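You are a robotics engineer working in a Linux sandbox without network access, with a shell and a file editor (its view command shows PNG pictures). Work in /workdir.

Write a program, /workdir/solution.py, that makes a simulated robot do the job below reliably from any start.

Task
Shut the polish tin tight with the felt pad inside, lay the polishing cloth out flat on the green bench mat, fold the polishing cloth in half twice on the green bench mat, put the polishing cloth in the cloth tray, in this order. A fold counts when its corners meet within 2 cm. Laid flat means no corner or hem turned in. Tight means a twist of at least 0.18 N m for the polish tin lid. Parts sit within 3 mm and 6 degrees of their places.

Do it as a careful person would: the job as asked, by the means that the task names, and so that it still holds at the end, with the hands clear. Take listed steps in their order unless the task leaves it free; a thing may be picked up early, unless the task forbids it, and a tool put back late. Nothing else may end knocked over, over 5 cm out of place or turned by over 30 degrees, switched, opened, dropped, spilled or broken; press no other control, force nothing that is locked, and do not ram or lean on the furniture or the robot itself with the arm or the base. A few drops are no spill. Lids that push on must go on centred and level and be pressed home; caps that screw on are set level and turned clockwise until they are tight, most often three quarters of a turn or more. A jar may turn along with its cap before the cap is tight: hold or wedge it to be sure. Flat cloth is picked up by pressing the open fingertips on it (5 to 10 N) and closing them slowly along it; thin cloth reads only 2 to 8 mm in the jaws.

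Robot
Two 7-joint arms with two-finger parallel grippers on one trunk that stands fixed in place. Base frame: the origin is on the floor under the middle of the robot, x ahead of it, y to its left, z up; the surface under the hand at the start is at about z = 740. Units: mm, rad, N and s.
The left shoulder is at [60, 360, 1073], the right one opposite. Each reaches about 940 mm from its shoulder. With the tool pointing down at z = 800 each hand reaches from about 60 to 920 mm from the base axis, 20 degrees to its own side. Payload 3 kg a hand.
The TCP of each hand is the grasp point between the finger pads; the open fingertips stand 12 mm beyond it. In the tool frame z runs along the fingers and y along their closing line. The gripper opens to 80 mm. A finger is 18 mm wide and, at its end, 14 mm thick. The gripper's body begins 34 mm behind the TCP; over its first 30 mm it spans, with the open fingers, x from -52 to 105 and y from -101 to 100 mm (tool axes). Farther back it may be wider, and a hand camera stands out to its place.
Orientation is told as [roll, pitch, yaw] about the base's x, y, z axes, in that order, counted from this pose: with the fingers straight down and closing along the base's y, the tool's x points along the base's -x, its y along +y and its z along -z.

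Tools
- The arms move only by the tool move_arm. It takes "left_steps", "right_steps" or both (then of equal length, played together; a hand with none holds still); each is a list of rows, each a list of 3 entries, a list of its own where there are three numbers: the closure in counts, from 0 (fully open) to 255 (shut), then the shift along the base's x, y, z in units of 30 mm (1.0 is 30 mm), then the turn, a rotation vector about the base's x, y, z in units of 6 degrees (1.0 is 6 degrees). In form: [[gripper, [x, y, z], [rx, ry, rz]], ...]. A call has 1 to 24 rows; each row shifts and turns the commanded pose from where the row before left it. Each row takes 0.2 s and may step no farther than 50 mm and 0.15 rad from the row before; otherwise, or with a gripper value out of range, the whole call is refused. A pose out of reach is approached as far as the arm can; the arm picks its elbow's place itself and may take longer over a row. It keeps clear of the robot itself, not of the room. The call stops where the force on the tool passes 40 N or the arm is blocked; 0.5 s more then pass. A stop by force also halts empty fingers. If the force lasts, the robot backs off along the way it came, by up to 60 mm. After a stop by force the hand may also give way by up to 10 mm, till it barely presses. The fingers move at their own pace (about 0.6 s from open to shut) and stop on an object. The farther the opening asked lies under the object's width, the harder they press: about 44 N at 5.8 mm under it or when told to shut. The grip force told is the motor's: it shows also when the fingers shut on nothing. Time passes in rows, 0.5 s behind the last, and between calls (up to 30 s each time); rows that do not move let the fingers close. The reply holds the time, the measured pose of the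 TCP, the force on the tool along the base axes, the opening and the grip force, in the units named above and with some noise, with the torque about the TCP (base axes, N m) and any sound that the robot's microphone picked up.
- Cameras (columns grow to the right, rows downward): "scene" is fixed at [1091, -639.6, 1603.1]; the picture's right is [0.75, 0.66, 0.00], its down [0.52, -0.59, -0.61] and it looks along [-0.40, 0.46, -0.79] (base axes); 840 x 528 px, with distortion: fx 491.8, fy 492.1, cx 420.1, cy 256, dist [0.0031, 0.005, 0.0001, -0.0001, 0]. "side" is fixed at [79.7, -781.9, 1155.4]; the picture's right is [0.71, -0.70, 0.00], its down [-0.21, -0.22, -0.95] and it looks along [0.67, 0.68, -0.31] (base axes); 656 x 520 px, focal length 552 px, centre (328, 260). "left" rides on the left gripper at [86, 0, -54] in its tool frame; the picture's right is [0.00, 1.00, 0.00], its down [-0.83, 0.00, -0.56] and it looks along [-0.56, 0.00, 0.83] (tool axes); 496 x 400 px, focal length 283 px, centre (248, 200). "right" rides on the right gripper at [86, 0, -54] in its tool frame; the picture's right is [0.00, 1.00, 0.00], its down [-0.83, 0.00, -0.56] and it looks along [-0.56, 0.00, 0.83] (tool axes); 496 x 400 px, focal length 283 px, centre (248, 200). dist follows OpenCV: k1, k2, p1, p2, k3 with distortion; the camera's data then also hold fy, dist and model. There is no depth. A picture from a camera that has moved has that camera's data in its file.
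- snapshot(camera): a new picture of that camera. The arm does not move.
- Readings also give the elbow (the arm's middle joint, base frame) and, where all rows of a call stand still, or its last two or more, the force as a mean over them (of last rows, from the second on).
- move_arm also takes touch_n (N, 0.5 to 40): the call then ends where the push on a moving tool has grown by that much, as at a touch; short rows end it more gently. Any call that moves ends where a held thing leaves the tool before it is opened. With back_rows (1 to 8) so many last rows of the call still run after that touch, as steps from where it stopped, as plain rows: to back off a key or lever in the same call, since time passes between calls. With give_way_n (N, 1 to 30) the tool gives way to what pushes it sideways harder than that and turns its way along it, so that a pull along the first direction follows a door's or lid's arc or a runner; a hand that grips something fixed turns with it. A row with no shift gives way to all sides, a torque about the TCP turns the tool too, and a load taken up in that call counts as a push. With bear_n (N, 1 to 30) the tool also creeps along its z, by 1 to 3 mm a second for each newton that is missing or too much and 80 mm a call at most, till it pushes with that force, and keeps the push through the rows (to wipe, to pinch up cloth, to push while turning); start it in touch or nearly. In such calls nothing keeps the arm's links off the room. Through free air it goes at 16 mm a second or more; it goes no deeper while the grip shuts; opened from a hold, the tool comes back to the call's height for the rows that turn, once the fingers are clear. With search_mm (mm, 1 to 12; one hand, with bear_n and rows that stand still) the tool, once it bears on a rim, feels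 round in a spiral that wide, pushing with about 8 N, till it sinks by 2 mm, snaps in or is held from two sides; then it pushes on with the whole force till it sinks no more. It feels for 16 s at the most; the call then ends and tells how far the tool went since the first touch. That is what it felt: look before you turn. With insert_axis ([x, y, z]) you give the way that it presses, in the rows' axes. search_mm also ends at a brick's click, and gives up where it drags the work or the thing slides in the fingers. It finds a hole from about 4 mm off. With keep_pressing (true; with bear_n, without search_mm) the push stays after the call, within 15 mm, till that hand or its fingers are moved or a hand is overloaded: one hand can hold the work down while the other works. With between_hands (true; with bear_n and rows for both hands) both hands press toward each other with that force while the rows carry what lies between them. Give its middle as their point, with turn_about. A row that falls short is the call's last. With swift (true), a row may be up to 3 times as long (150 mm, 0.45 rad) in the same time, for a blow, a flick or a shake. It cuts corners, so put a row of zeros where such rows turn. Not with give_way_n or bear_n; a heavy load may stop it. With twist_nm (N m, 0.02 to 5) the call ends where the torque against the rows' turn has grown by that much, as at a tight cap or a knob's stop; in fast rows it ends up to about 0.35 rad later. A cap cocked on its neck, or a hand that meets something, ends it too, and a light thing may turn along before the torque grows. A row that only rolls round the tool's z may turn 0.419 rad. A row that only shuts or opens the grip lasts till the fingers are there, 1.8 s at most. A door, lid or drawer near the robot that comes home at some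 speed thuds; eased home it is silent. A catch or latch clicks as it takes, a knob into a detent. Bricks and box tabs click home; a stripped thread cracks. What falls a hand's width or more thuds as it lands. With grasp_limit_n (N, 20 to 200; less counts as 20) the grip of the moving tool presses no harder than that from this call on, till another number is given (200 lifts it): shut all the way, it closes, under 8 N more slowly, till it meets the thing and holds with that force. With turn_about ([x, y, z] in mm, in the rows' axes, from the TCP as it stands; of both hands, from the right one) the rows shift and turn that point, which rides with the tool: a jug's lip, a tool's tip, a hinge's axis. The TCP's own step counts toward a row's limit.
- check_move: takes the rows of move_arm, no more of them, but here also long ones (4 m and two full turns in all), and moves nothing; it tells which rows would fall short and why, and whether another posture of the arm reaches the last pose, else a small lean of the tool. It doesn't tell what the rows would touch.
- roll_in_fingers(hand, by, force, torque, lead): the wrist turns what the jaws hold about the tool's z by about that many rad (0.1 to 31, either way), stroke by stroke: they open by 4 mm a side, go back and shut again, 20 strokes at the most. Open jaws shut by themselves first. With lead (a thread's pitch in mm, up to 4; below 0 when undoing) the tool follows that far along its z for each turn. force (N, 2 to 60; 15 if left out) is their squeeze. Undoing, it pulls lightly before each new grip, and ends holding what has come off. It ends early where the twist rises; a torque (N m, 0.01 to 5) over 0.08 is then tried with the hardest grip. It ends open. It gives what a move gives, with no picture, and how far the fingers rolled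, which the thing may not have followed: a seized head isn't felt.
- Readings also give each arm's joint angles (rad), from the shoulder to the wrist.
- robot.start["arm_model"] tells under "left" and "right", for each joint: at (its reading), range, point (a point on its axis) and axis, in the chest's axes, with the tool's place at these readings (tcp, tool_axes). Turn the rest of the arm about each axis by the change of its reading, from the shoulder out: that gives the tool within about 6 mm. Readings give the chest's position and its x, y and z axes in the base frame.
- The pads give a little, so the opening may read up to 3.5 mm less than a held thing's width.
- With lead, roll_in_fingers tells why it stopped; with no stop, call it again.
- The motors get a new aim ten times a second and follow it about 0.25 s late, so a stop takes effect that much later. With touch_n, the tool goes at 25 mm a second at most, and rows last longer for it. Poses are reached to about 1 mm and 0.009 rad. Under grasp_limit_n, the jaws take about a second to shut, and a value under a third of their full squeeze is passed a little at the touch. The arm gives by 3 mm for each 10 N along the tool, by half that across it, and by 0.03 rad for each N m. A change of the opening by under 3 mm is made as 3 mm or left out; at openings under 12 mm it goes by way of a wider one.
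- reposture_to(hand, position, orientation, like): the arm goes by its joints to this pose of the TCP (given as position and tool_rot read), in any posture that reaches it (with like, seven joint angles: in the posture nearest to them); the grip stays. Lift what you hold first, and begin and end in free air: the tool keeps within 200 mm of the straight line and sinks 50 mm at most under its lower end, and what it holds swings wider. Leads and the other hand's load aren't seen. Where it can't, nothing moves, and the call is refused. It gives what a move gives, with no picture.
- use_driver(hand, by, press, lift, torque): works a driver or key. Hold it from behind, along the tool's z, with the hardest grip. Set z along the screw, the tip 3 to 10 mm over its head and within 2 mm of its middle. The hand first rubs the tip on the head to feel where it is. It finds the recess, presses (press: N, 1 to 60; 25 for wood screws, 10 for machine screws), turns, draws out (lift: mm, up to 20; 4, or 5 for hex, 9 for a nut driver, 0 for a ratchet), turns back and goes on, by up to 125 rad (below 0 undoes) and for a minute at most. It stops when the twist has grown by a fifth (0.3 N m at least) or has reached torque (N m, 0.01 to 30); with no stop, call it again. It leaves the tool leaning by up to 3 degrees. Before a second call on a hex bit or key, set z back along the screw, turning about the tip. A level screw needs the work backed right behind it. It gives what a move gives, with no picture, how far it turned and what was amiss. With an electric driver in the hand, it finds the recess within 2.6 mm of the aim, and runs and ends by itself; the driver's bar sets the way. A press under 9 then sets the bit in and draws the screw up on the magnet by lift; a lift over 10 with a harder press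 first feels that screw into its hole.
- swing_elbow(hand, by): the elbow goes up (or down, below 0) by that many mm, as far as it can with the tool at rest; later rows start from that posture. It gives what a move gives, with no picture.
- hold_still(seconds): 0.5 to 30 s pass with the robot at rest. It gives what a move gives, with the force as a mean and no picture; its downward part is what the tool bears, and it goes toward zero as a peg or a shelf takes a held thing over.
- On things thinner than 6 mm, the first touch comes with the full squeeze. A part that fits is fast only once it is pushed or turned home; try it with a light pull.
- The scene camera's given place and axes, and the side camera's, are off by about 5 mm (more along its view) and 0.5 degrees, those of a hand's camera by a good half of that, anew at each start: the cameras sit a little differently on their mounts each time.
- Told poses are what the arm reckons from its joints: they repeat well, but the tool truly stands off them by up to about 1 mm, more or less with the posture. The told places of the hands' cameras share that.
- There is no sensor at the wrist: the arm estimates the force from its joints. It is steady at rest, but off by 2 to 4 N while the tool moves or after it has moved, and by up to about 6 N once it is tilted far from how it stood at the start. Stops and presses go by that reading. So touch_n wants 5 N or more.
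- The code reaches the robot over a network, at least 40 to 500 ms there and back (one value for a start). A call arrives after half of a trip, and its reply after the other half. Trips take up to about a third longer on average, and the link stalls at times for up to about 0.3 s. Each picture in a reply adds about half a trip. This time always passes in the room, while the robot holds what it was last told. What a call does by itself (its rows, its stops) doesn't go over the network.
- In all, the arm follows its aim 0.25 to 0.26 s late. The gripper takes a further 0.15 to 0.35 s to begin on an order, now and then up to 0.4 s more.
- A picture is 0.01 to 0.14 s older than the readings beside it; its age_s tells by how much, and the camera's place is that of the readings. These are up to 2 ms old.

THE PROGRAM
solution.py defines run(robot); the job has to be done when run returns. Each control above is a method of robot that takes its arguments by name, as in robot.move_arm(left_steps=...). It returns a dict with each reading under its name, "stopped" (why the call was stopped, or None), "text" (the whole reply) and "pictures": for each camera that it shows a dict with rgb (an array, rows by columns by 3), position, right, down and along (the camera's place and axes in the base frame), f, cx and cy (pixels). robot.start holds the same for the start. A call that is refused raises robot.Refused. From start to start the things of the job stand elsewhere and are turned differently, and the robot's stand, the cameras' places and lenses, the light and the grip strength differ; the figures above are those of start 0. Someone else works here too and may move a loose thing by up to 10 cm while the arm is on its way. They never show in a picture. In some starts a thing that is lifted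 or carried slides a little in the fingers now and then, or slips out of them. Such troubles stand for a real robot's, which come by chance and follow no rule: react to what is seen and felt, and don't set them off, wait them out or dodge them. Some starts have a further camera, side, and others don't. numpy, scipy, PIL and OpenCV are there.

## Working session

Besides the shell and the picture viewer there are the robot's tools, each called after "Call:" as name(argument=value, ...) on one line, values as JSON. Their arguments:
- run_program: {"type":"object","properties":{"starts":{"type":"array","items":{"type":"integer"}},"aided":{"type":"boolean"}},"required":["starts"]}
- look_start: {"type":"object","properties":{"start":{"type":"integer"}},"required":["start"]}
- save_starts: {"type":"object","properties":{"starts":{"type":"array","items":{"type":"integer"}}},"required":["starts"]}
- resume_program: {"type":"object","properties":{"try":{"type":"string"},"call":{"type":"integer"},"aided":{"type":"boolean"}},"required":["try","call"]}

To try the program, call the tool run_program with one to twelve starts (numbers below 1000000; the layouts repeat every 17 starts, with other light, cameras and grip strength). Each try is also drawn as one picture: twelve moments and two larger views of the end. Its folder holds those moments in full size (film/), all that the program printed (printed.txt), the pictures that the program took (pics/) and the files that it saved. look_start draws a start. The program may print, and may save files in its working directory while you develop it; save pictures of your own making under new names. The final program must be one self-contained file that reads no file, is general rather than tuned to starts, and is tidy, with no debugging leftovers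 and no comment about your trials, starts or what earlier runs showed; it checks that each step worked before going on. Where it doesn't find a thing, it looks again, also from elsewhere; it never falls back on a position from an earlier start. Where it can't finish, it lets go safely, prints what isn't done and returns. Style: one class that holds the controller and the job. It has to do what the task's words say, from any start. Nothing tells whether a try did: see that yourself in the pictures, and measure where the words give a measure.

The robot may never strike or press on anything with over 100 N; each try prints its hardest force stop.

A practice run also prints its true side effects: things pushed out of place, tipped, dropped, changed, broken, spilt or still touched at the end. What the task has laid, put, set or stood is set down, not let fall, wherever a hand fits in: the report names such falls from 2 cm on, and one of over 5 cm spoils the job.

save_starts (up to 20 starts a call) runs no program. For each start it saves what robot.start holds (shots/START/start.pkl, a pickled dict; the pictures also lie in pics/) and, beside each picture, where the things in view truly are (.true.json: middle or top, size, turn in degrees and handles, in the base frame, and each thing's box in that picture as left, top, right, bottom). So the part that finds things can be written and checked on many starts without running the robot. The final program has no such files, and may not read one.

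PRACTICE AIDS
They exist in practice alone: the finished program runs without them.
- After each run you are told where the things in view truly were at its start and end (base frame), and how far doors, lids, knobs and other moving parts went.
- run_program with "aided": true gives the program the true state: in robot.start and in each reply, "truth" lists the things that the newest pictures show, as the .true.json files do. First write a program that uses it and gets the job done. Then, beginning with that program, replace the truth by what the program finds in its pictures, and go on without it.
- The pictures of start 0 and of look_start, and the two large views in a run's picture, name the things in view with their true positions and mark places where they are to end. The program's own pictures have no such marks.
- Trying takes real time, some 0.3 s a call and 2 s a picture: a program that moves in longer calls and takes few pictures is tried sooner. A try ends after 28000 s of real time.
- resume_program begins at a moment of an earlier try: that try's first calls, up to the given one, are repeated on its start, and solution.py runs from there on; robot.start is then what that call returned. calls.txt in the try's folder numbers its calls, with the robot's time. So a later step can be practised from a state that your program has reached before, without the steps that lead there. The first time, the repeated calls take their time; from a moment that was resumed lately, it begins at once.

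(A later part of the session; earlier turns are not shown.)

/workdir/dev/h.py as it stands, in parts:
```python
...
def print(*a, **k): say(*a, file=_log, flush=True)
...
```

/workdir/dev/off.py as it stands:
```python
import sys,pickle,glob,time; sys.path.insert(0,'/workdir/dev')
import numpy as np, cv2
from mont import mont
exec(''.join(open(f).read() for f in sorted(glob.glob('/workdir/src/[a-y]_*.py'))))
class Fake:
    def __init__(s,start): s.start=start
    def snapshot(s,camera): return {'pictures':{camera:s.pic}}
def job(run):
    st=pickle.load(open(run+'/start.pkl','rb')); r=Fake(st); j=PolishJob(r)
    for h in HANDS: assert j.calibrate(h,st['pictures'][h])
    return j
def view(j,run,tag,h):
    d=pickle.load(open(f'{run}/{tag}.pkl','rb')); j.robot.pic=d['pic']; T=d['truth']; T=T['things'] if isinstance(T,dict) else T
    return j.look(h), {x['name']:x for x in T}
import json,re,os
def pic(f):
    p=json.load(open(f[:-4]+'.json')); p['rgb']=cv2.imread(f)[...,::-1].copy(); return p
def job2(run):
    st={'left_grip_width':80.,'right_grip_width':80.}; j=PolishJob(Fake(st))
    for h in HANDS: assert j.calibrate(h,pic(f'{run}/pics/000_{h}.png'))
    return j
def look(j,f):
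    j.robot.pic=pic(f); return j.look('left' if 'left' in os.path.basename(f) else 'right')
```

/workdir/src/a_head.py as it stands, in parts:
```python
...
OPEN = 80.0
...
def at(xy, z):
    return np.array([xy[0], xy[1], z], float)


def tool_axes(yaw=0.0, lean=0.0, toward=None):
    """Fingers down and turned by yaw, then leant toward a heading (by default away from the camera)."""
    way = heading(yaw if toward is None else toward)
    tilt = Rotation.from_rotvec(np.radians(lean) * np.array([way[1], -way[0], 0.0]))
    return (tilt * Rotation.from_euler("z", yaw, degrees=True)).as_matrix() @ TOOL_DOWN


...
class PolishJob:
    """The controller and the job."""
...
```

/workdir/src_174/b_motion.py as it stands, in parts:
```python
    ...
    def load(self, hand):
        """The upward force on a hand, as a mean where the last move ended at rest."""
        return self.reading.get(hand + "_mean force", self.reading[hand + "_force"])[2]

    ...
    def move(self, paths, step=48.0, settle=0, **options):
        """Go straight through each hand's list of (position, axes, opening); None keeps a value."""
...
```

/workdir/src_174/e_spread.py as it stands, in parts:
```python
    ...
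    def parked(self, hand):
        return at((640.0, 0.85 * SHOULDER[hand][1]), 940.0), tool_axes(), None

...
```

Call:
run_program(starts=[166,167,168,169,170,171,172,173,174,175,176,177], aided=false)

```text
start 166: the program ran to its end; ended at 338 s after 230 calls; force stops 0; side effects: none; picture: runs/175_start166/film.png
truly, at the start (base frame, mm): polish tin middle [729.0, 239.0, 760.0], turned -95.0 degrees; felt pad middle [846.0, 340.0, 746.0], turned -59.0 degrees; polish tin lid middle [824.0, 233.0, 746.0], turned -81.0 degrees; polishing cloth middle [765.0, -29.0, 759.0], its own corners [[660.0, 30.0, 745.0], [696.0, -147.0, 745.0], [853.0, -97.0, 745.0], [822.0, 87.0, 745.0]], 33% lying open; green bench mat top [765.0, -50.0, 744.0], turned -90.0 degrees; cloth tray top [765.0, -415.0, 744.0], turned -90.0 degrees; cloth tray middle [765.0, -415.0, 755.0], turned -90.0 degrees
truly, at the end (base frame, mm): polish tin middle [788.0, 316.0, 760.0], turned -139.0 degrees; felt pad middle [789.0, 315.0, 773.0], turned -97.0 degrees; polish tin lid middle [788.0, 316.0, 776.0], turned -133.0 degrees; polishing cloth middle [755.0, -34.0, 751.0], its own corners [[576.0, 138.0, 745.0], [638.0, -198.0, 745.0], [911.0, -202.0, 745.0], [859.0, 125.0, 745.0]], 75% lying open; green bench mat top [765.0, -50.0, 744.0], turned -90.0 degrees; cloth tray top [765.0, -415.0, 744.0], turned -90.0 degrees; cloth tray middle [765.0, -415.0, 755.0], turned -90.0 degrees
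Stopped: the cloth does not lie flat. Not done: lay the cloth out flat; fold the cloth twice; put the cloth in the tray.

start 167: the program ran to its end; ended at 395 s after 212 calls; force stops 0; side effects: none; picture: runs/175_start167/film.png
truly, at the start (base frame, mm): polish tin middle [645.0, 237.0, 760.0], turned -65.0 degrees; felt pad middle [679.0, 352.0, 746.0], turned -54.0 degrees; polish tin lid middle [832.0, 255.0, 746.0], turned -79.0 degrees; polishing cloth middle [765.0, -29.0, 759.0], its own corners [[660.0, 30.0, 745.0], [696.0, -147.0, 745.0], [853.0, -97.0, 745.0], [822.0, 87.0, 745.0]], 33% lying open; green bench mat top [765.0, -50.0, 744.0], turned -90.0 degrees; cloth tray top [765.0, -415.0, 744.0], turned -90.0 degrees; cloth tray middle [765.0, -415.0, 755.0], turned -90.0 degrees
truly, at the end (base frame, mm): polish tin middle [660.0, 235.0, 760.0], turned -78.0 degrees; felt pad middle [662.0, 235.0, 773.0], turned -68.0 degrees; polish tin lid middle [660.0, 235.0, 776.0], turned -100.0 degrees; polishing cloth middle [762.0, -420.0, 750.0], its own corners [[678.0, -333.0, 749.0], [683.0, -338.0, 747.0], [698.0, -335.0, 747.0], [690.0, -332.0, 748.0]], 26% lying open; green bench mat top [765.0, -50.0, 744.0], turned -90.0 degrees; cloth tray top [765.0, -415.0, 744.0], turned -90.0 degrees; cloth tray middle [765.0, -415.0, 755.0], turned -90.0 degrees

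start 168: the program ran to its end; ended at 347 s after 192 calls; force stops 1, the hardest at 40 N; side effects: none; picture: runs/175_start168/film.png
truly, at the start (base frame, mm): polish tin middle [726.0, 248.0, 760.0], turned -79.0 degrees; felt pad middle [793.0, 366.0, 746.0], turned -71.0 degrees; polish tin lid middle [855.0, 244.0, 746.0], turned -110.0 degrees; polishing cloth middle [765.0, -29.0, 759.0], its own corners [[660.0, 30.0, 745.0], [696.0, -147.0, 745.0], [853.0, -97.0, 745.0], [822.0, 87.0, 745.0]], 33% lying open; green bench mat top [765.0, -50.0, 744.0], turned -90.0 degrees; cloth tray top [765.0, -415.0, 744.0], turned -90.0 degrees
truly, at the end (base frame, mm): polish tin middle [739.0, 243.0, 760.0], turned -119.0 degrees; felt pad middle [740.0, 241.0, 773.0], turned -112.0 degrees; polish tin lid middle [739.0, 243.0, 776.0], turned -157.0 degrees; polishing cloth middle [768.0, -412.0, 750.0], its own corners [[705.0, -311.0, 750.0], [707.0, -314.0, 746.0], [721.0, -315.0, 747.0], [710.0, -313.0, 748.0]], 25% lying open; green bench mat top [765.0, -50.0, 744.0], turned -90.0 degrees; cloth tray top [765.0, -415.0, 744.0], turned -90.0 degrees; cloth tray middle [765.0, -415.0, 755.0], turned -90.0 degrees

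start 169: the program ran to its end; ended at 412 s after 216 calls; force stops 1, the hardest at 40 N; side effects: none; picture: runs/175_start169/film.png
truly, at the start (base frame, mm): polish tin middle [697.0, 284.0, 760.0], turned -88.0 degrees; felt pad middle [760.0, 357.0, 746.0], turned -83.0 degrees; polish tin lid middle [804.0, 240.0, 746.0], turned -113.0 degrees; polishing cloth middle [765.0, -29.0, 759.0], its own corners [[660.0, 30.0, 745.0], [696.0, -147.0, 745.0], [853.0, -97.0, 745.0], [822.0, 87.0, 745.0]], 33% lying open; green bench mat top [765.0, -50.0, 744.0], turned -90.0 degrees; cloth tray top [765.0, -415.0, 744.0], turned -90.0 degrees
truly, at the end (base frame, mm): polish tin middle [712.0, 280.0, 760.0], turned -157.0 degrees; felt pad middle [712.0, 279.0, 773.0], turned -153.0 degrees; polish tin lid middle [712.0, 280.0, 776.0], turned 171.0 degrees; polishing cloth middle [759.0, -412.0, 749.0], its own corners [[676.0, -333.0, 750.0], [675.0, -335.0, 746.0], [680.0, -330.0, 747.0], [682.0, -328.0, 748.0]], 26% lying open; green bench mat top [765.0, -50.0, 744.0], turned -90.0 degrees; cloth tray top [765.0, -415.0, 744.0], turned -90.0 degrees; cloth tray middle [765.0, -415.0, 755.0], turned -90.0 degrees

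start 170: the program ran to its end; ended at 390 s after 207 calls; force stops 1, the hardest at 40 N; side effects: none; picture: runs/175_start170/film.png
truly, at the start (base frame, mm): polish tin middle [674.0, 251.0, 760.0], turned -78.0 degrees; felt pad middle [795.0, 379.0, 746.0], turned -65.0 degrees; polish tin lid middle [816.0, 240.0, 746.0], turned -101.0 degrees; polishing cloth middle [765.0, -29.0, 759.0], its own corners [[660.0, 30.0, 745.0], [696.0, -147.0, 745.0], [853.0, -96.0, 745.0], [822.0, 88.0, 745.0]], 33% lying open; green bench mat top [765.0, -50.0, 744.0], turned -90.0 degrees; cloth tray top [765.0, -415.0, 744.0], turned -90.0 degrees; cloth tray middle [765.0, -415.0, 755.0], turned -90.0 degrees
truly, at the end (base frame, mm): polish tin middle [688.0, 248.0, 760.0], turned -98.0 degrees; felt pad middle [690.0, 246.0, 773.0], turned -86.0 degrees; polish tin lid middle [688.0, 248.0, 776.0], turned -146.0 degrees; polishing cloth middle [765.0, -414.0, 749.0], its own corners [[681.0, -330.0, 750.0], [682.0, -334.0, 746.0], [692.0, -333.0, 746.0], [689.0, -329.0, 748.0]], 26% lying open; green bench mat top [765.0, -50.0, 744.0], turned -90.0 degrees; cloth tray top [765.0, -415.0, 744.0], turned -90.0 degrees; cloth tray middle [765.0, -415.0, 755.0], turned -90.0 degrees

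start 171: the program ran to its end; ended at 405 s after 202 calls; force stops 1, the hardest at 40 N; side effects: none; picture: runs/175_start171/film.png
truly, at the start (base frame, mm): polish tin middle [687.0, 235.0, 760.0], turned -112.0 degrees; felt pad middle [807.0, 321.0, 746.0], turned -122.0 degrees; polish tin lid middle [805.0, 237.0, 746.0], turned -76.0 degrees; polishing cloth middle [765.0, -29.0, 759.0], its own corners [[660.0, 30.0, 745.0], [696.0, -147.0, 745.0], [853.0, -96.0, 745.0], [822.0, 88.0, 745.0]], 33% lying open; green bench mat top [765.0, -50.0, 744.0], turned -90.0 degrees; cloth tray top [765.0, -415.0, 744.0], turned -90.0 degrees; cloth tray middle [765.0, -415.0, 755.0], turned -90.0 degrees; scrap tray middle [735.0, 890.0, 757.0], turned -90.0 degrees
truly, at the end (base frame, mm): polish tin middle [701.0, 230.0, 760.0], turned -147.0 degrees; felt pad middle [703.0, 229.0, 773.0], turned -160.0 degrees; polish tin lid middle [701.0, 230.0, 776.0], turned -127.0 degrees; polishing cloth middle [764.0, -411.0, 749.0], its own corners [[681.0, -333.0, 750.0], [677.0, -336.0, 746.0], [687.0, -329.0, 747.0], [688.0, -326.0, 748.0]], 27% lying open; green bench mat top [765.0, -50.0, 744.0], turned -90.0 degrees; cloth tray top [765.0, -415.0, 744.0], turned -90.0 degrees; cloth tray middle [765.0, -415.0, 755.0], turned -90.0 degrees

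start 172: the program ran to its end; ended at 393 s after 208 calls; force stops 0; side effects: none; picture: runs/175_start172/film.png
truly, at the start (base frame, mm): polish tin middle [633.0, 241.0, 760.0], turned -107.0 degrees; felt pad middle [719.0, 248.0, 746.0], turned -114.0 degrees; polish tin lid middle [827.0, 230.0, 746.0], turned -102.0 degrees; polishing cloth middle [765.0, -29.0, 759.0], its own corners [[660.0, 30.0, 745.0], [696.0, -147.0, 745.0], [853.0, -96.0, 745.0], [822.0, 88.0, 745.0]], 33% lying open; green bench mat top [765.0, -50.0, 744.0], turned -90.0 degrees; cloth tray top [765.0, -415.0, 744.0], turned -90.0 degrees; scrap tray middle [735.0, 890.0, 757.0], turned -90.0 degrees; cloth tray middle [765.0, -415.0, 755.0], turned -90.0 degrees
truly, at the end (base frame, mm): polish tin middle [656.0, 233.0, 760.0], turned -175.0 degrees; felt pad middle [655.0, 232.0, 773.0], turned 176.0 degrees; polish tin lid middle [656.0, 233.0, 776.0], turned 180.0 degrees; polishing cloth middle [761.0, -417.0, 749.0], its own corners [[677.0, -332.0, 749.0], [676.0, -336.0, 746.0], [696.0, -330.0, 746.0], [700.0, -329.0, 748.0]], 26% lying open; green bench mat top [765.0, -50.0, 744.0], turned -90.0 degrees; cloth tray top [765.0, -415.0, 744.0], turned -90.0 degrees; cloth tray middle [765.0, -415.0, 755.0], turned -90.0 degrees

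start 173: the program ran to its end; ended at 399 s after 214 calls; force stops 0; side effects: none; picture: runs/175_start173/film.png
truly, at the start (base frame, mm): polish tin middle [674.0, 214.0, 760.0], turned -89.0 degrees; felt pad middle [747.0, 285.0, 746.0], turned -83.0 degrees; polish tin lid middle [827.0, 219.0, 746.0], turned -91.0 degrees; polishing cloth middle [765.0, -29.0, 759.0], its own corners [[660.0, 30.0, 745.0], [696.0, -147.0, 745.0], [853.0, -96.0, 745.0], [822.0, 88.0, 745.0]], 33% lying open; green bench mat top [765.0, -50.0, 744.0], turned -90.0 degrees; cloth tray top [765.0, -415.0, 744.0], turned -90.0 degrees; cloth tray middle [765.0, -415.0, 755.0], turned -90.0 degrees
truly, at the end (base frame, mm): polish tin middle [695.0, 216.0, 760.0], turned -91.0 degrees; felt pad middle [695.0, 216.0, 773.0], turned -85.0 degrees; polish tin lid middle [695.0, 216.0, 776.0], turned -102.0 degrees; polishing cloth middle [761.0, -416.0, 749.0], its own corners [[677.0, -333.0, 749.0], [679.0, -331.0, 747.0], [698.0, -326.0, 746.0], [696.0, -327.0, 748.0]], 25% lying open; green bench mat top [765.0, -50.0, 744.0], turned -90.0 degrees; cloth tray top [765.0, -415.0, 744.0], turned -90.0 degrees; cloth tray middle [765.0, -415.0, 755.0], turned -90.0 degrees

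start 174: the program ran to its end; ended at 438 s after 208 calls; force stops 1, the hardest at 40 N; side effects: none; picture: runs/175_start174/film.png
truly, at the start (base frame, mm): polish tin middle [658.0, 248.0, 760.0], turned -102.0 degrees; felt pad middle [732.0, 352.0, 746.0], turned -63.0 degrees; polish tin lid middle [756.0, 230.0, 746.0], turned -118.0 degrees; polishing cloth middle [765.0, -29.0, 759.0], its own corners [[660.0, 30.0, 745.0], [696.0, -147.0, 745.0], [853.0, -96.0, 745.0], [822.0, 88.0, 745.0]], 33% lying open; green bench mat top [765.0, -50.0, 744.0], turned -90.0 degrees; cloth tray top [765.0, -415.0, 744.0], turned -90.0 degrees
truly, at the end (base frame, mm): polish tin middle [673.0, 246.0, 760.0], turned -120.0 degrees; felt pad middle [673.0, 246.0, 773.0], turned -80.0 degrees; polish tin lid middle [673.0, 246.0, 776.0], turned -143.0 degrees; polishing cloth middle [763.0, -414.0, 749.0], its own corners [[680.0, -333.0, 750.0], [680.0, -333.0, 746.0], [692.0, -330.0, 747.0], [686.0, -329.0, 748.0]], 25% lying open; green bench mat top [765.0, -50.0, 744.0], turned -90.0 degrees; cloth tray top [765.0, -415.0, 744.0], turned -90.0 degrees; cloth tray middle [765.0, -415.0, 755.0], turned -90.0 degrees

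start 175: the program ran to its end; ended at 520 s after 234 calls; force stops 2, the hardest at 40 N; side effects: none; picture: runs/175_start175/film.png
truly, at the start (base frame, mm): polish tin middle [634.0, 258.0, 760.0], turned -80.0 degrees; felt pad middle [857.0, 350.0, 746.0], turned -60.0 degrees; polish tin lid middle [848.0, 232.0, 746.0], turned -92.0 degrees; polishing cloth middle [765.0, -29.0, 759.0], its own corners [[660.0, 30.0, 745.0], [696.0, -147.0, 745.0], [853.0, -96.0, 745.0], [822.0, 88.0, 745.0]], 33% lying open; green bench mat top [765.0, -50.0, 744.0], turned -90.0 degrees; cloth tray top [765.0, -415.0, 744.0], turned -90.0 degrees; cloth tray middle [765.0, -415.0, 755.0], turned -90.0 degrees
truly, at the end (base frame, mm): polish tin middle [646.0, 254.0, 760.0], turned -100.0 degrees; felt pad middle [648.0, 254.0, 773.0], turned -80.0 degrees; polish tin lid middle [646.0, 254.0, 776.0], turned -120.0 degrees; polishing cloth middle [764.0, -412.0, 750.0], its own corners [[683.0, -333.0, 750.0], [686.0, -333.0, 745.0], [695.0, -324.0, 747.0], [694.0, -324.0, 748.0]], 25% lying open; green bench mat top [765.0, -50.0, 744.0], turned -90.0 degrees; cloth tray top [765.0, -415.0, 744.0], turned -90.0 degrees; cloth tray middle [765.0, -415.0, 755.0], turned -90.0 degrees

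start 176: the program ran to its end; ended at 480 s after 259 calls; force stops 1, the hardest at 40 N; side effects: none; picture: runs/175_start176/film.png
truly, at the start (base frame, mm): polish tin middle [665.0, 236.0, 760.0], turned -109.0 degrees; felt pad middle [769.0, 316.0, 746.0], turned -82.0 degrees; polish tin lid middle [804.0, 225.0, 746.0], turned -89.0 degrees; polishing cloth middle [765.0, -29.0, 759.0], its own corners [[660.0, 30.0, 745.0], [696.0, -147.0, 745.0], [853.0, -96.0, 745.0], [822.0, 88.0, 745.0]], 33% lying open; green bench mat top [765.0, -50.0, 744.0], turned -90.0 degrees; cloth tray top [765.0, -415.0, 744.0], turned -90.0 degrees; cloth tray middle [765.0, -415.0, 755.0], turned -90.0 degrees
truly, at the end (base frame, mm): polish tin middle [678.0, 229.0, 760.0], turned -146.0 degrees; felt pad middle [679.0, 227.0, 773.0], turned -118.0 degrees; polish tin lid middle [678.0, 229.0, 776.0], turned -137.0 degrees; polishing cloth middle [761.0, -416.0, 750.0], its own corners [[676.0, -333.0, 750.0], [684.0, -332.0, 746.0], [694.0, -330.0, 747.0], [688.0, -330.0, 748.0]], 25% lying open; green bench mat top [765.0, -50.0, 744.0], turned -90.0 degrees; cloth tray top [765.0, -415.0, 744.0], turned -90.0 degrees; cloth tray middle [765.0, -415.0, 755.0], turned -90.0 degrees

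start 177: the program ran to its end; ended at 457 s after 238 calls; force stops 2, the hardest at 40 N; side effects: none; picture: runs/175_start177/film.png
truly, at the start (base frame, mm): polish tin middle [677.0, 254.0, 760.0], turned -60.0 degrees; felt pad middle [742.0, 377.0, 746.0], turned -62.0 degrees; polish tin lid middle [825.0, 229.0, 746.0], turned -93.0 degrees; polishing cloth middle [765.0, -29.0, 759.0], its own corners [[660.0, 30.0, 745.0], [696.0, -147.0, 745.0], [853.0, -96.0, 745.0], [822.0, 88.0, 745.0]], 33% lying open; green bench mat top [765.0, -50.0, 744.0], turned -90.0 degrees; cloth tray top [765.0, -415.0, 744.0], turned -90.0 degrees; cloth tray middle [765.0, -415.0, 755.0], turned -90.0 degrees
truly, at the end (base frame, mm): polish tin middle [692.0, 250.0, 760.0], turned -60.0 degrees; felt pad middle [694.0, 250.0, 773.0], turned -62.0 degrees; polish tin lid middle [692.0, 250.0, 776.0], turned -101.0 degrees; polishing cloth middle [760.0, -414.0, 750.0], its own corners [[676.0, -332.0, 750.0], [678.0, -335.0, 746.0], [686.0, -332.0, 747.0], [686.0, -329.0, 748.0]], 25% lying open; green bench mat top [765.0, -50.0, 744.0], turned -90.0 degrees; cloth tray top [765.0, -415.0, 744.0], turned -90.0 degrees; cloth tray middle [765.0, -415.0, 755.0], turned -90.0 degrees
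```

View /workdir/runs/175_start166/film.png

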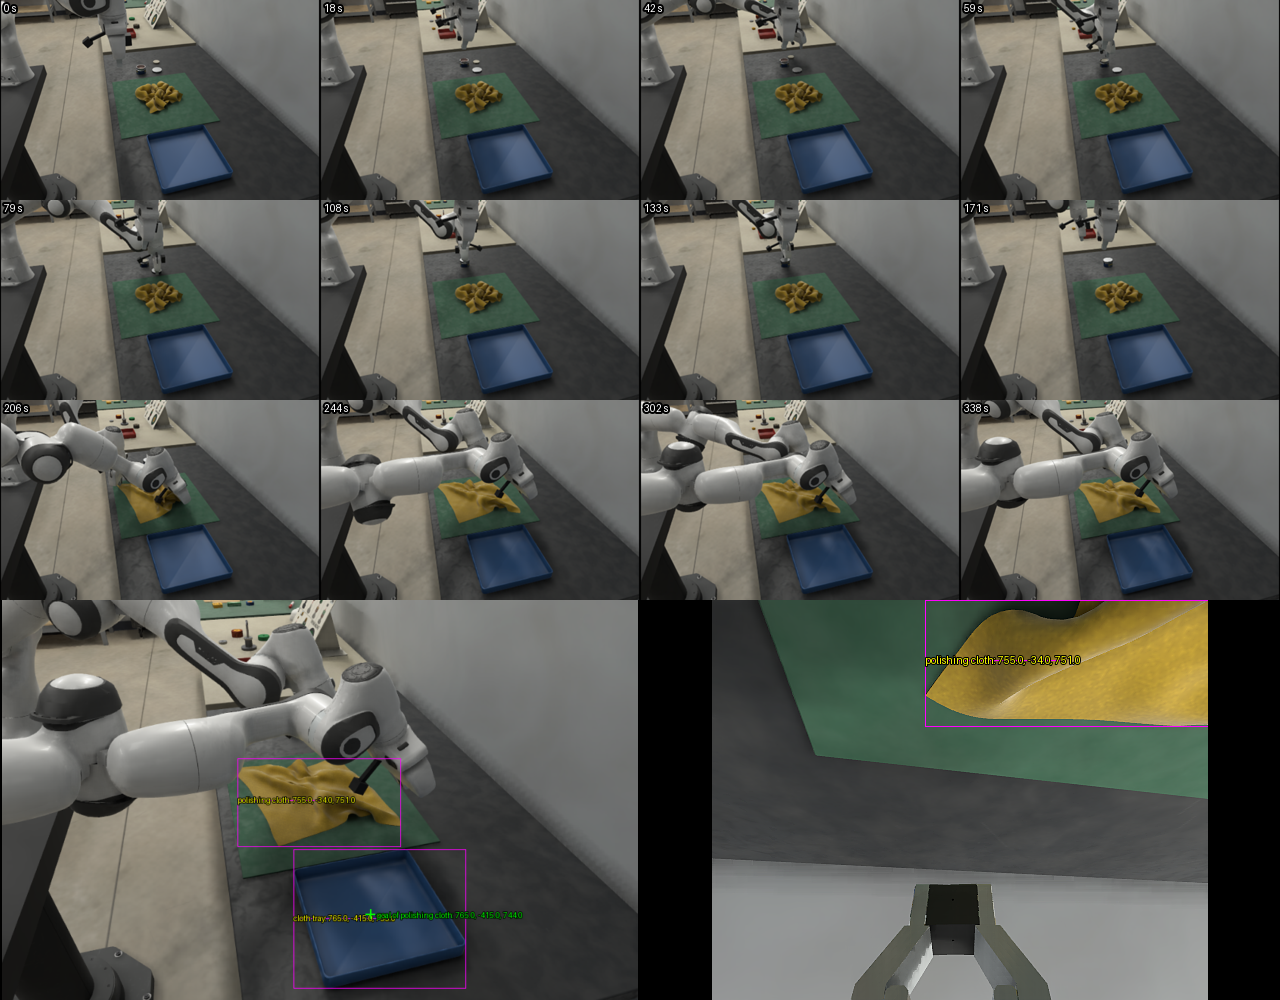

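```bash
cd /workdir/runs/175_start166; cp /workdir/solution.py /workdir/fallback_175.py; ls pics | grep png | tr '\n' ' '; sed -n 95,240p calls.txt | cut -c1-150
```

```text
000_left.png 000_right.png 000_scene.png 000_side.png 002_right.png 005_right.png 007_left.png 009_left.png 012_left.png 014_left.png 017_left.png 019_left.png 033_left.png 036_left.png 043_left.png 053_left.png 055_left.png 058_left.png 071_left.png 074_left.png 081_left.png 095_left.png 101_left.png 108_left.png 114_left.png 120_left.png 125_left.png 128_right.png 134_right.png 136_right.png 142_right.png 144_right.png 150_right.png 155_right.png 159_right.png 163_right.png 168_right.png 172_right.png 176_right.png 181_right.png 185_right.png 189_right.png 194_right.png 198_right.png 202_right.png 207_right.png 211_right.png 215_right.png 220_right.png 224_right.png 228_right.png 232_right.png 237_right.png 241_right.png 245_right.png 250_right.png 254_right.png 258_right.png 262_right.png 95 160.4 s move_arm
96 161.6 s move_arm
97 161.8 s snapshot
98 163.3 s move_arm
99 165.8 s move_arm
100 166.7 s move_arm
101 168.0 s move_arm
102 168.1 s snapshot
103 170.6 s move_arm
104 170.8 s snapshot
105 174.3 s move_arm
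106 179.0 s move_arm
107 180.6 s move_arm
108 182.6 s move_arm
109 182.7 s snapshot
110 185.4 s move_arm
111 185.5 s snapshot
112 189.2 s move_arm
113 194.7 s move_arm
114 196.3 s move_arm
115 198.9 s move_arm
116 199.0 s snapshot
117 202.8 s move_arm
118 202.9 s snapshot
119 206.4 s move_arm
120 211.5 s move_arm
121 212.6 s move_arm
122 213.9 s move_arm
123 214.0 s snapshot
124 216.2 s move_arm
125 217.0 s move_arm
126 218.3 s move_arm
127 218.5 s snapshot
128 220.7 s move_arm
129 221.6 s move_arm
130 222.9 s move_arm
131 223.1 s snapshot
132 224.6 s move_arm
133 225.6 s move_arm
134 226.9 s move_arm
135 227.1 s snapshot
136 229.0 s move_arm
137 230.6 s move_arm
138 231.9 s move_arm
139 232.1 s snapshot
140 233.8 s move_arm
141 234.8 s move_arm
142 236.1 s move_arm
143 236.2 s snapshot
144 238.2 s move_arm
145 239.1 s move_arm
146 240.6 s move_arm
147 240.8 s snapshot
148 242.5 s move_arm
149 243.6 s move_arm
150 244.9 s move_arm
151 245.0 s snapshot
152 247.2 s move_arm
153 248.1 s move_arm
154 249.1 s move_arm
155 249.2 s snapshot
156 251.1 s move_arm
157 252.1 s move_arm
158 253.1 s move_arm
159 253.2 s snapshot
160 255.5 s move_arm
161 256.5 s move_arm
162 257.9 s move_arm
163 258.0 s snapshot
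164 259.8 s move_arm
165 260.8 s move_arm
166 262.1 s move_arm
167 262.2 s snapshot
168 264.0 s move_arm
169 265.1 s move_arm
170 266.3 s move_arm
171 266.4 s snapshot
172 268.7 s move_arm
173 270.5 s move_arm
174 271.7 s move_arm
175 271.9 s snapshot
176 274.5 s move_arm
177 275.3 s move_arm
178 276.8 s move_arm
179 276.9 s snapshot
180 278.7 s move_arm
181 280.3 s move_arm
182 281.6 s move_arm
183 281.7 s snapshot
184 283.5 s move_arm
185 284.3 s move_arm
186 285.6 s move_arm
187 285.8 s snapshot
188 287.3 s move_arm
189 289.0 s move_arm
190 290.5 s move_arm
191 290.6 s snapshot
192 293.1 s move_arm
193 293.9 s move_arm
194 295.1 s move_arm
195 295.2 s snapshot
196 296.9 s move_arm
197 297.9 s move_arm
198 300.4 s move_arm
199 300.6 s snapshot
200 302.3 s move_arm
201 303.3 s move_arm
202 304.3 s move_arm
203 304.4 s snapshot
204 306.3 s move_arm
205 309.8 s move_arm
206 311.3 s move_arm
207 311.4 s snapshot
208 313.1 s move_arm
209 314.1 s move_arm
210 315.6 s move_arm
211 315.7 s snapshot
212 317.7 s move_arm
213 318.9 s move_arm
214 320.3 s move_arm
215 320.4 s snapshot
216 322.3 s move_arm
217 323.2 s move_arm
218 324.6 s move_arm
219 324.8 s snapshot
220 326.6 s move_arm
221 327.4 s move_arm
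222 328.7 s move_arm
223 328.9 s snapshot
224 330.6 s move_arm
225 333.0 s move_arm
226 334.3 s move_arm
227 334.4 s snapshot
228 336.2 s move_arm
229 337.2 s move_arm
230 338.3 s move_arm
```

```bash
cd /workdir/runs/175_start166; ls; for f in pics/1{28,34,36,42,44,50,55,59,63}_right.json pics/262_right.json; do python -c "
import json,sys,numpy as np
d=json.load(open('$f')); print('$f',d['position'],d['along'])"; done; cat /workdir/dev/m2.sh; cat /workdir/dev/base.py | head -120
```

```text
calls.txt
film
film.png
pics
printed.txt
solution.py
pics/128_right.json [616.4, -52.0, 1108.0] [0.4098, -0.0016, -0.9122]
pics/134_right.json [615.3, -50.8, 1108.6] [0.4111, -0.0026, -0.9116]
pics/136_right.json [724.3, -276.5, 1035.8] [0.2763, 0.4858, -0.8293]
pics/142_right.json [617.1, -52.3, 1109.4] [0.4099, -0.0107, -0.9121]
pics/144_right.json [724.2, -274.4, 1033.4] [0.2771, 0.4855, -0.8292]
pics/150_right.json [809.0, -214.9, 814.8] [0.8419, 0.1501, -0.5184]
pics/155_right.json [811.0, -208.7, 830.0] [0.8444, 0.161, -0.5109]
pics/159_right.json [810.2, -205.9, 835.0] [0.8394, 0.1572, -0.5203]
pics/163_right.json [811.3, -204.6, 846.1] [0.837, 0.1621, -0.5227]
pics/262_right.json [813.7, -204.3, 868.5] [0.8368, 0.1641, -0.5224]
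#!/bin/bash
# m2.sh exp.py [start whose calibration a resumed run uses]
cd /workdir/dev
cat /workdir/src/[a-y]_*.py h.py > /workdir/solution.py
python - "$2" >> /workdir/solution.py <<'P'
import sys,glob
from off import *
s=sys.argv[1] or '0'
for r in sorted(glob.glob(f'/workdir/runs/*_start{s}')):
    if os.path.exists(r+'/pics/000_left.png') and os.path.exists(r+'/pics/000_right.png'):
        j=job2(r); print('CAL =',{h:(j.mount[h].tolist(),j.white[h].tolist()) for h in HANDS}); break
P
cat $1 >> /workdir/solution.py
import time, json, pickle
import numpy as np, cv2
from scipy.spatial.transform import Rotation as Rot

DOWN = np.diag([-1.0, 1.0, -1.0])
def ori(yaw=0.0, lean=0.0, toward=0.0):
    """yaw about z (deg), then fingers lean by `lean` deg toward base direction `toward` (deg)."""
    t = np.radians(toward)
    axis = np.array([np.sin(t), -np.cos(t), 0.0])
    return Rot.from_rotvec(axis*np.radians(lean)).as_matrix() @ Rot.from_euler('z', yaw, degrees=True).as_matrix() @ DOWN

class B:
    def __init__(s, robot):
        s.r = robot; s.last = robot.start; s.n = 0; s.t0 = time.time()
        s.grip = {h: float(np.clip(255*(1-s.last[h+'_grip_width']/80), 0, 255)) for h in ('left','right')}
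        for h in s.grip:
            if s.last[h+'_finger_force'] > 5: s.grip[h] = 255
        s.truth = robot.start.get('truth')
    def pos(s, h): return np.array(s.last[h+'_position'], float)
    def rot(s, h): return Rot.from_euler('xyz', s.last[h+'_tool_rot']).as_matrix() @ DOWN
    def note(s, rep, tag=''):
        s.n += 1
        if 'left_position' in rep: s.last = rep
        if rep.get('truth'): s.truth = rep['truth']
        o = f"[{s.n}] {tag} t={rep.get('time')} real={time.time()-s.t0:.0f} stop={str(rep.get('stopped'))[:70]}"
        for h in getattr(s,'hands',('left','right')):
            if h+'_position' in rep:
                o += f"\n     {h[0]} p={rep[h+'_position']} r={rep[h+'_tool_rot']} F={rep[h+'_force']} M={rep[h+'_moment']} w={rep[h+'_grip_width']} ff={rep[h+'_finger_force']}"
        extra = [l for l in rep['text'].split('\n') if not l.startswith(('left_','right_','time','chest','left joints','right joints','stopped in'))]
        if extra: o += '\n     ' + ' | '.join(extra)[:500]
        if not getattr(s,"quiet",False) or rep.get("stopped") or "out of reach" in rep["text"]: print(o)
        return rep
    def cloth(s):
        t = s.truth
        if isinstance(t, dict): t = t.get('things', t)
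        for x in t or []:
            if x['name']=='polishing cloth': return x
    def thing(s, name):
        t = s.truth
        if isinstance(t, dict): t = t.get('things', t)
        for x in t or []:
            if x['name']==name: return x
    def snap(s, cam):
        rep = s.r.snapshot(camera=cam); s.n += 1
        if rep.get('truth'): s.truth = rep['truth']
        return rep['pictures'][cam]
    def play(s, paths, tag='', **kw):
        """paths: hand -> list of (p, R, grip) absolute poses."""
        rows = {}
        for h, path in paths.items():
            p, R = s.pos(h), s.rot(h); rr = []
            for q, Q, g in path:
                rr.append([float(g), ((np.array(q)-p)/30).tolist(), (Rot.from_matrix(Q@R.T).as_rotvec()/np.radians(6)).tolist()])
                p, R = np.array(q,float), Q
            rows[h] = rr; s.grip[h] = path[-1][2]
        n = len(next(iter(rows.values()))); s.hands = tuple(rows)
        for i in range(0, n, 24):
            rep = s.note(s.r.move_arm(**{h+'_steps': rr[i:i+24] for h, rr in rows.items()}, **kw), tag)
            if rep['stopped']: break
        return rep
    def go(s, left=None, right=None, step=40, turn=0.13, wait=0, tag='', **kw):
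        """each hand: waypoint (p,R,g) or list of them; None entries keep."""
        T = {h: (t if isinstance(t, list) else [t]) for h, t in (('left',left),('right',right)) if t is not None}
        cur = {h: (s.pos(h), s.rot(h), s.grip[h]) for h in T}
        paths = {h: [] for h in T}
        for k in range(len(next(iter(T.values())))):
            nxt = {h: tuple(c if v is None else v for c, v in zip(cur[h], T[h][k])) for h in T}
            rv = {h: Rot.from_matrix(nxt[h][1]@cur[h][1].T).as_rotvec() for h in T}
            n = max(1, *[int(np.ceil(max(np.linalg.norm(np.array(nxt[h][0])-cur[h][0])/step, np.linalg.norm(rv[h])/turn))) for h in T])
            for h in T:
                for i in range(1, n+1):
                    a = i/n
                    paths[h].append((cur[h][0]+(np.array(nxt[h][0])-cur[h][0])*a, Rot.from_rotvec(rv[h]*a).as_matrix()@cur[h][1], nxt[h][2]))
                cur[h] = (np.array(nxt[h][0],float), nxt[h][1], nxt[h][2])
        for h in T: paths[h] += [paths[h][-1]]*wait
        return s.play(paths, tag, **kw)
    def raw(s, tag='', **kw):
        s.hands = tuple(h for h in ('left','right') if h+'_steps' in kw)
        for h in s.hands: s.grip[h] = kw[h+'_steps'][-1][0]
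        return s.note(s.r.move_arm(**kw), tag)
def cnt(w): return float(np.clip(255*(1-w/80), 0, 255))
def show(b, cam='scene'):
    b.snap(cam); c = b.cloth()
    print('   CLOTH', None if c is None else {k: c[k] for k in c if k not in ('name','corners')})
def pinch(b, targets, w=40, force=7, z0=765, rows=10):
    """targets: hand -> (xy, R)"""
    b.go(**{h: [([*xy, max(z0+40, 0)], R, cnt(w)), ([*xy, z0], R, cnt(w))] for h, (xy, R) in targets.items()}, tag='over')
    for h, (xy, R) in targets.items():
        b.go(**{h: ([*xy, 748], R, cnt(w))}, step=3, touch_n=5, tag='touch')
        g0 = cnt(w)
        b.raw(**{h+'_steps': [[g0,[0,0,0],[0,0,0]]]*3 + [[g0+(255-g0)*(i+1)/rows,[0,0,0],[0,0,0]] for i in range(rows)]+[[255,[0,0,0],[0,0,0]]]*2}, bear_n=force, tag='pinch')
def reach(h, p, R):
    z = R[:,2]; d = np.array(p,float) - 207*z - np.array([60, 360 if h=='left' else -360, 1073])
    a = d@z; r = np.linalg.norm(d-a*z)
    return np.hypot(a, r-88)
def lean_for(h, p, yaw=0, lim=708):
    for a in range(0, 31):
        if reach(h, p, ori(yaw, a)) <= lim: return a
    return 30
def overview(b):
    b.go(left=([620,330,950],ori(),None), right=([690,-50,1040],ori(0,-10),None), step=45)
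    show(b,'right')
def drag(b, moves, depth=1.5):
    """moves: hand -> (xy0, xy1)"""
    R = {h: ori(0, max(lean_for(h,[*m[0],758]), lean_for(h,[*m[1],758]))) for h, m in moves.items()}
    off = {h: -R[h][:2,2]*14 for h in moves}
    b.go(**{h: [([*(m[0]+off[h]),830],R[h],255), ([*(m[0]+off[h]),768],R[h],255)] for h,m in moves.items()}, step=45)
    for h, m in moves.items():
        b.go(**{h: ([*(m[0]+off[h]),748],R[h],255)}, step=3, touch_n=5, tag='touch')
    b.go(**{h: ([*(m[1]+off[h]), b.pos(h)[2]-depth],R[h],255) for h,m in moves.items()}, step=6, tag='drag')
    b.go(**{h: (b.pos(h)+[0,0,70],None,None) for h in moves})
Z = [0,0,0]
def pinch2(b, T, w=26, force=6, rows=3):
    """T: hand -> (tip xy, yaw)"""
    P = {}
    for h,(xy,yaw) in T.items():
        R = ori(yaw, lean_for(h,[*xy,758],yaw)); P[h] = (np.array(xy,float)-R[:2,2]*13, R)
    g0 = cnt(w)
    b.go(**{h: [([*p,830],R,g0), ([*p,767],R,g0)] for h,(p,R) in P.items()}, step=45, tag='over')
    for h,(p,R) in P.items():
```

```bash
cd /workdir/dev; cat h.py; cat > e100.py <<'E'
def run(robot):
    print(robot.start['text'])
    print(robot.start.get('arm_model'))
    j=PolishJob(robot)
    for k in range(2):
        j.move({"left": [j.parked("left")], "right": [(at(np.array([765.,-50]) - [75, 0], 1040.0), tool_axes(0, -10), OPEN)]})
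        print(j.reading['text'])
    from scipy.spatial.transform import Rotation as R
    try:
        r=robot.reposture_to(hand='right',position=[622,-230,1040],orientation=[0,0,0],like=[0.145, 0.106, 0.082, 1.995, -0.01, 1.04, 0.234]); print(r['text'])
    except robot.Refused as e: print('refused',e)
E
./m2.sh e100.py 166
```

```text
import pickle, time
np.set_printoptions(precision=1, suppress=True, linewidth=200)
class Spy:
    def __init__(s, robot):
        s._r = robot; s.start = robot.start; s.Refused = robot.Refused; s.n = 0; s.truth = {}; s.take(robot.start); s.t = 0; s.loud = False
    def take(s, rep):
        T = rep.get('truth')
        if T:
            T = T['things'] if isinstance(T, dict) else T
            for x in T: s.truth[x['name']] = x
    def __getattr__(s, name):
        f = getattr(s._r, name)
        def call(**kw):
            rep = f(**kw); s.n += 1; s.take(rep); s.t = rep.get('time', s.t)
            extra = [l for l in rep['text'].split('\n') if not l.startswith(('left_','right_','time','chest','left joints','right joints','stopped in'))]
            if name == 'move_arm' and (rep['stopped'] or 'out of reach' in rep['text'] or s.loud):
                print(f"  [{s.n}] stop={str(rep['stopped'])[:60]}", *[(h[0], rep[h+'_position'], rep[h+'_force'], rep[h+'_grip_width']) for h in HANDS if h+'_steps' in kw], ' | '.join(extra)[:200].replace('out of reach, approached as far as the arm can','OOR'))
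            return rep
        return call
def cloth(j, tag=''):
    c = j.robot.truth.get('polishing cloth')
    if not c: return
    P = np.array(c['own_corners'])
    print(f"  [{j.robot.n} t={j.robot.t}] {tag} TRUE", ' '.join(f"({p[0]:.0f},{p[1]:.0f},{p[2]-744:.0f})" for p in P), 'open', c['lies_open'], 'top', c['top_z'])
    return P
def keep(name, obj): pickle.dump(obj, open(name + '.pkl', 'wb'))
def begin(robot, cls=None):
    j = (cls or PolishJob)(Spy(robot))
    if robot.start.get('time', 0) < 0.5 and 'pictures' in robot.start and all(h in robot.start['pictures'] for h in HANDS):
        for h in HANDS: j.calibrate(h, robot.start['pictures'][h])
    else:
        for h in HANDS:
            if j.reading[h + '_finger_force'] > 5: j.opening[h] = 0.0
        for h, (m, w) in CAL.items(): j.mount[h], j.white[h] = np.array(m), np.array(w)
    return j
_log = open('log.txt', 'w'); say = print
def print(*a, **k): say(*a, file=_log, flush=True)
def top(j, v, z=CLOTH_Z, low=(540,-290), high=(990,190)):
    im = np.nan_to_num(j.plan_view(v, np.array(low,float), np.array(high,float), z)).clip(0,255).astype(np.uint8)[...,::-1].copy()
    return im, np.array(low)
def px(p, low): return tuple(np.round(np.array(p[:2])-low).astype(int).tolist())
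def dump(j, im, name):
    im = im.transpose(1,0,2)[::-1,::-1].copy(); cv2.putText(im, f'{name} c{j.robot.n}', (4,14), 0, 0.5, (0,255,255), 1)
    cv2.imwrite(f'd{j.robot.n:03d}_{name}.png', im)
class Dev(PolishJob):
    def look(s, h):
        s.v = super().look(h); return s.v
    def view_from_above(s, spot):
        s.va = super().view_from_above(spot); return s.va
    def spreading_strokes(s, o, places, slack):
        st = super().spreading_strokes(o, places, slack); P = cloth(s, 'spread'); c = np.array([q if (q := s.corner(o, p)) is not None else [0,0] for p in places])
        print('     cover %.3f' % (cv2.contourArea(o)/CLOTH_SIDE**2), 'seen-true', (c-P[:,:2]).ravel() if P is not None else c.ravel(), {h[0]: np.r_[a,b-a] for h,(a,b) in st.items()})
        im, low = top(s, s.va)
        for p in c: cv2.circle(im, px(p,low), 3, (255,0,0), 1)
        for p in places: cv2.circle(im, px(p,low), 2, (255,255,255), -1)
        for a,b in st.values(): cv2.arrowedLine(im, px(a,low), px(b,low), (0,0,255), 2)
        dump(s, im, 'spread'); return st
    def pinch(s, grips, *a):
        ok = super().pinch(grips, *a); print("  pinch", [(h, s.width(h)) for h in grips]); return ok
    def lay_over(s, crease, angle, *a):
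        P = np.array(s.robot.snapshot(camera='left') and s.robot.truth['polishing cloth']['own_corners']) if s.robot.truth else np.zeros((4,3))
        L = s.position('left'); d = unit((s.position('right') - L)[:2]); n = np.array([-d[1], d[0]])
        print(f'  [{s.robot.n}] HANG', ' '.join(f"{k}({(p[:2]-L[:2])@d:.0f},{(p[:2]-L[:2])@n:.0f},z{p[2]-744:.0f})" for k,p in zip('ABCD',P)))
        return super().lay_over(crease, angle, *a)
    def folded_corners(s, way):
        o, t = super().folded_corners(way); P = cloth(s, 'folded'); print('     tips', t.ravel())
        if P is not None and np.linalg.norm(P[0]-P[1]) > 150: gaps(P, way)
        im, low = top(s, s.va); dump(s, im, 'folded'); return o, t
def gaps(P, d):
    n = np.array([-d[1], d[0]]); f = lambda a, b: np.array([(P[a,:2]-P[b,:2])@d, (P[a,:2]-P[b,:2])@n])
    print('     T-B', f(0,3), f(1,2))
def survey(j, name, d=None):
    v = j.view_from_above(np.array([765,-50.])); P = cloth(j, name); im, low = top(j, v)
    if P is not None:
        for p, c in zip(P, ((255,0,0),(0,0,255),(255,0,255),(255,255,0))): cv2.circle(im, px(p,low), 2, c, 1)
        if d is not None: gaps(P, d)
    dump(j, im, name); return v
def shot(j, cam, name):
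    p = j.robot.snapshot(camera=cam)['pictures'][cam]; im = p['rgb'][...,::-1]
    if cam == 'side': im = im[200:470,130:490]
    if cam == 'scene': im = im[110:420,300:660]
    cv2.imwrite(f'd{j.robot.n:03d}_{name}.png', cv2.resize(im, None, fx=480/im.shape[1], fy=480/im.shape[1], interpolation=cv2.INTER_AREA))
def gaps2(P):
    d = heading(-8); n = heading(82); c = P[:,:2].mean(0)
    print('     FOLD2', ' '.join(f"{k}({(p[:2]-c)@d:.0f},{(p[:2]-c)@n:.0f},z{p[2]-744:.0f})" for k,p in zip('ABCD',P)), 'max %.1f' % max(np.linalg.norm(a-b) for a in P for b in P))

def fin(j, c):
    v=j.view_from_above(c); P=cloth(j); im,low=top(j,v,low=(630,-550),high=(900,-280))
    for p, k in zip(P, ((255,0,0),(0,0,255),(255,0,255),(255,255,0))): cv2.circle(im, px(p,low), 2, k, 1)
    dump(j,im,'tray'); gaps2(P)
def fin2(j, name='fold2'):
    v=j.view_from_above(np.array([700,-120.])); P=cloth(j); im,low=top(j,v,low=(565,-255),high=(835,15))
    for p, k in zip(P, ((255,0,0),(0,0,255),(255,0,255),(255,255,0))): cv2.circle(im, px(p,low), 2, k, 1)
    dump(j,im,name); gaps2(P)
```

Call:
resume_program(try="175_start166", call=121, aided=true)

```text
start 166: the program ran to its end; ended at 219 s after 3 calls; force stops 0; side effects: none; picture: runs/176_start166/film.png
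truly, at the start (base frame, mm): polish tin middle [729.0, 239.0, 760.0], turned -95.0 degrees; felt pad middle [846.0, 340.0, 746.0], turned -59.0 degrees; polish tin lid middle [824.0, 233.0, 746.0], turned -81.0 degrees; polishing cloth middle [765.0, -29.0, 759.0], its own corners [[660.0, 30.0, 745.0], [696.0, -147.0, 745.0], [853.0, -97.0, 745.0], [822.0, 87.0, 745.0]], 33% lying open; green bench mat top [765.0, -50.0, 744.0], turned -90.0 degrees; cloth tray top [765.0, -415.0, 744.0], turned -90.0 degrees; cloth tray middle [765.0, -415.0, 755.0], turned -90.0 degrees
truly, at the end (base frame, mm): polish tin middle [788.0, 316.0, 760.0], turned -139.0 degrees; felt pad middle [789.0, 315.0, 773.0], turned -97.0 degrees; polish tin lid middle [788.0, 316.0, 776.0], turned -133.0 degrees; polishing cloth middle [755.0, -34.0, 751.0], its own corners [[576.0, 138.0, 745.0], [638.0, -198.0, 745.0], [911.0, -202.0, 745.0], [859.0, 125.0, 745.0]], 75% lying open; green bench mat top [765.0, -50.0, 744.0], turned -90.0 degrees; cloth tray top [765.0, -415.0, 744.0], turned -90.0 degrees; cloth tray middle [765.0, -415.0, 755.0], turned -90.0 degrees
```

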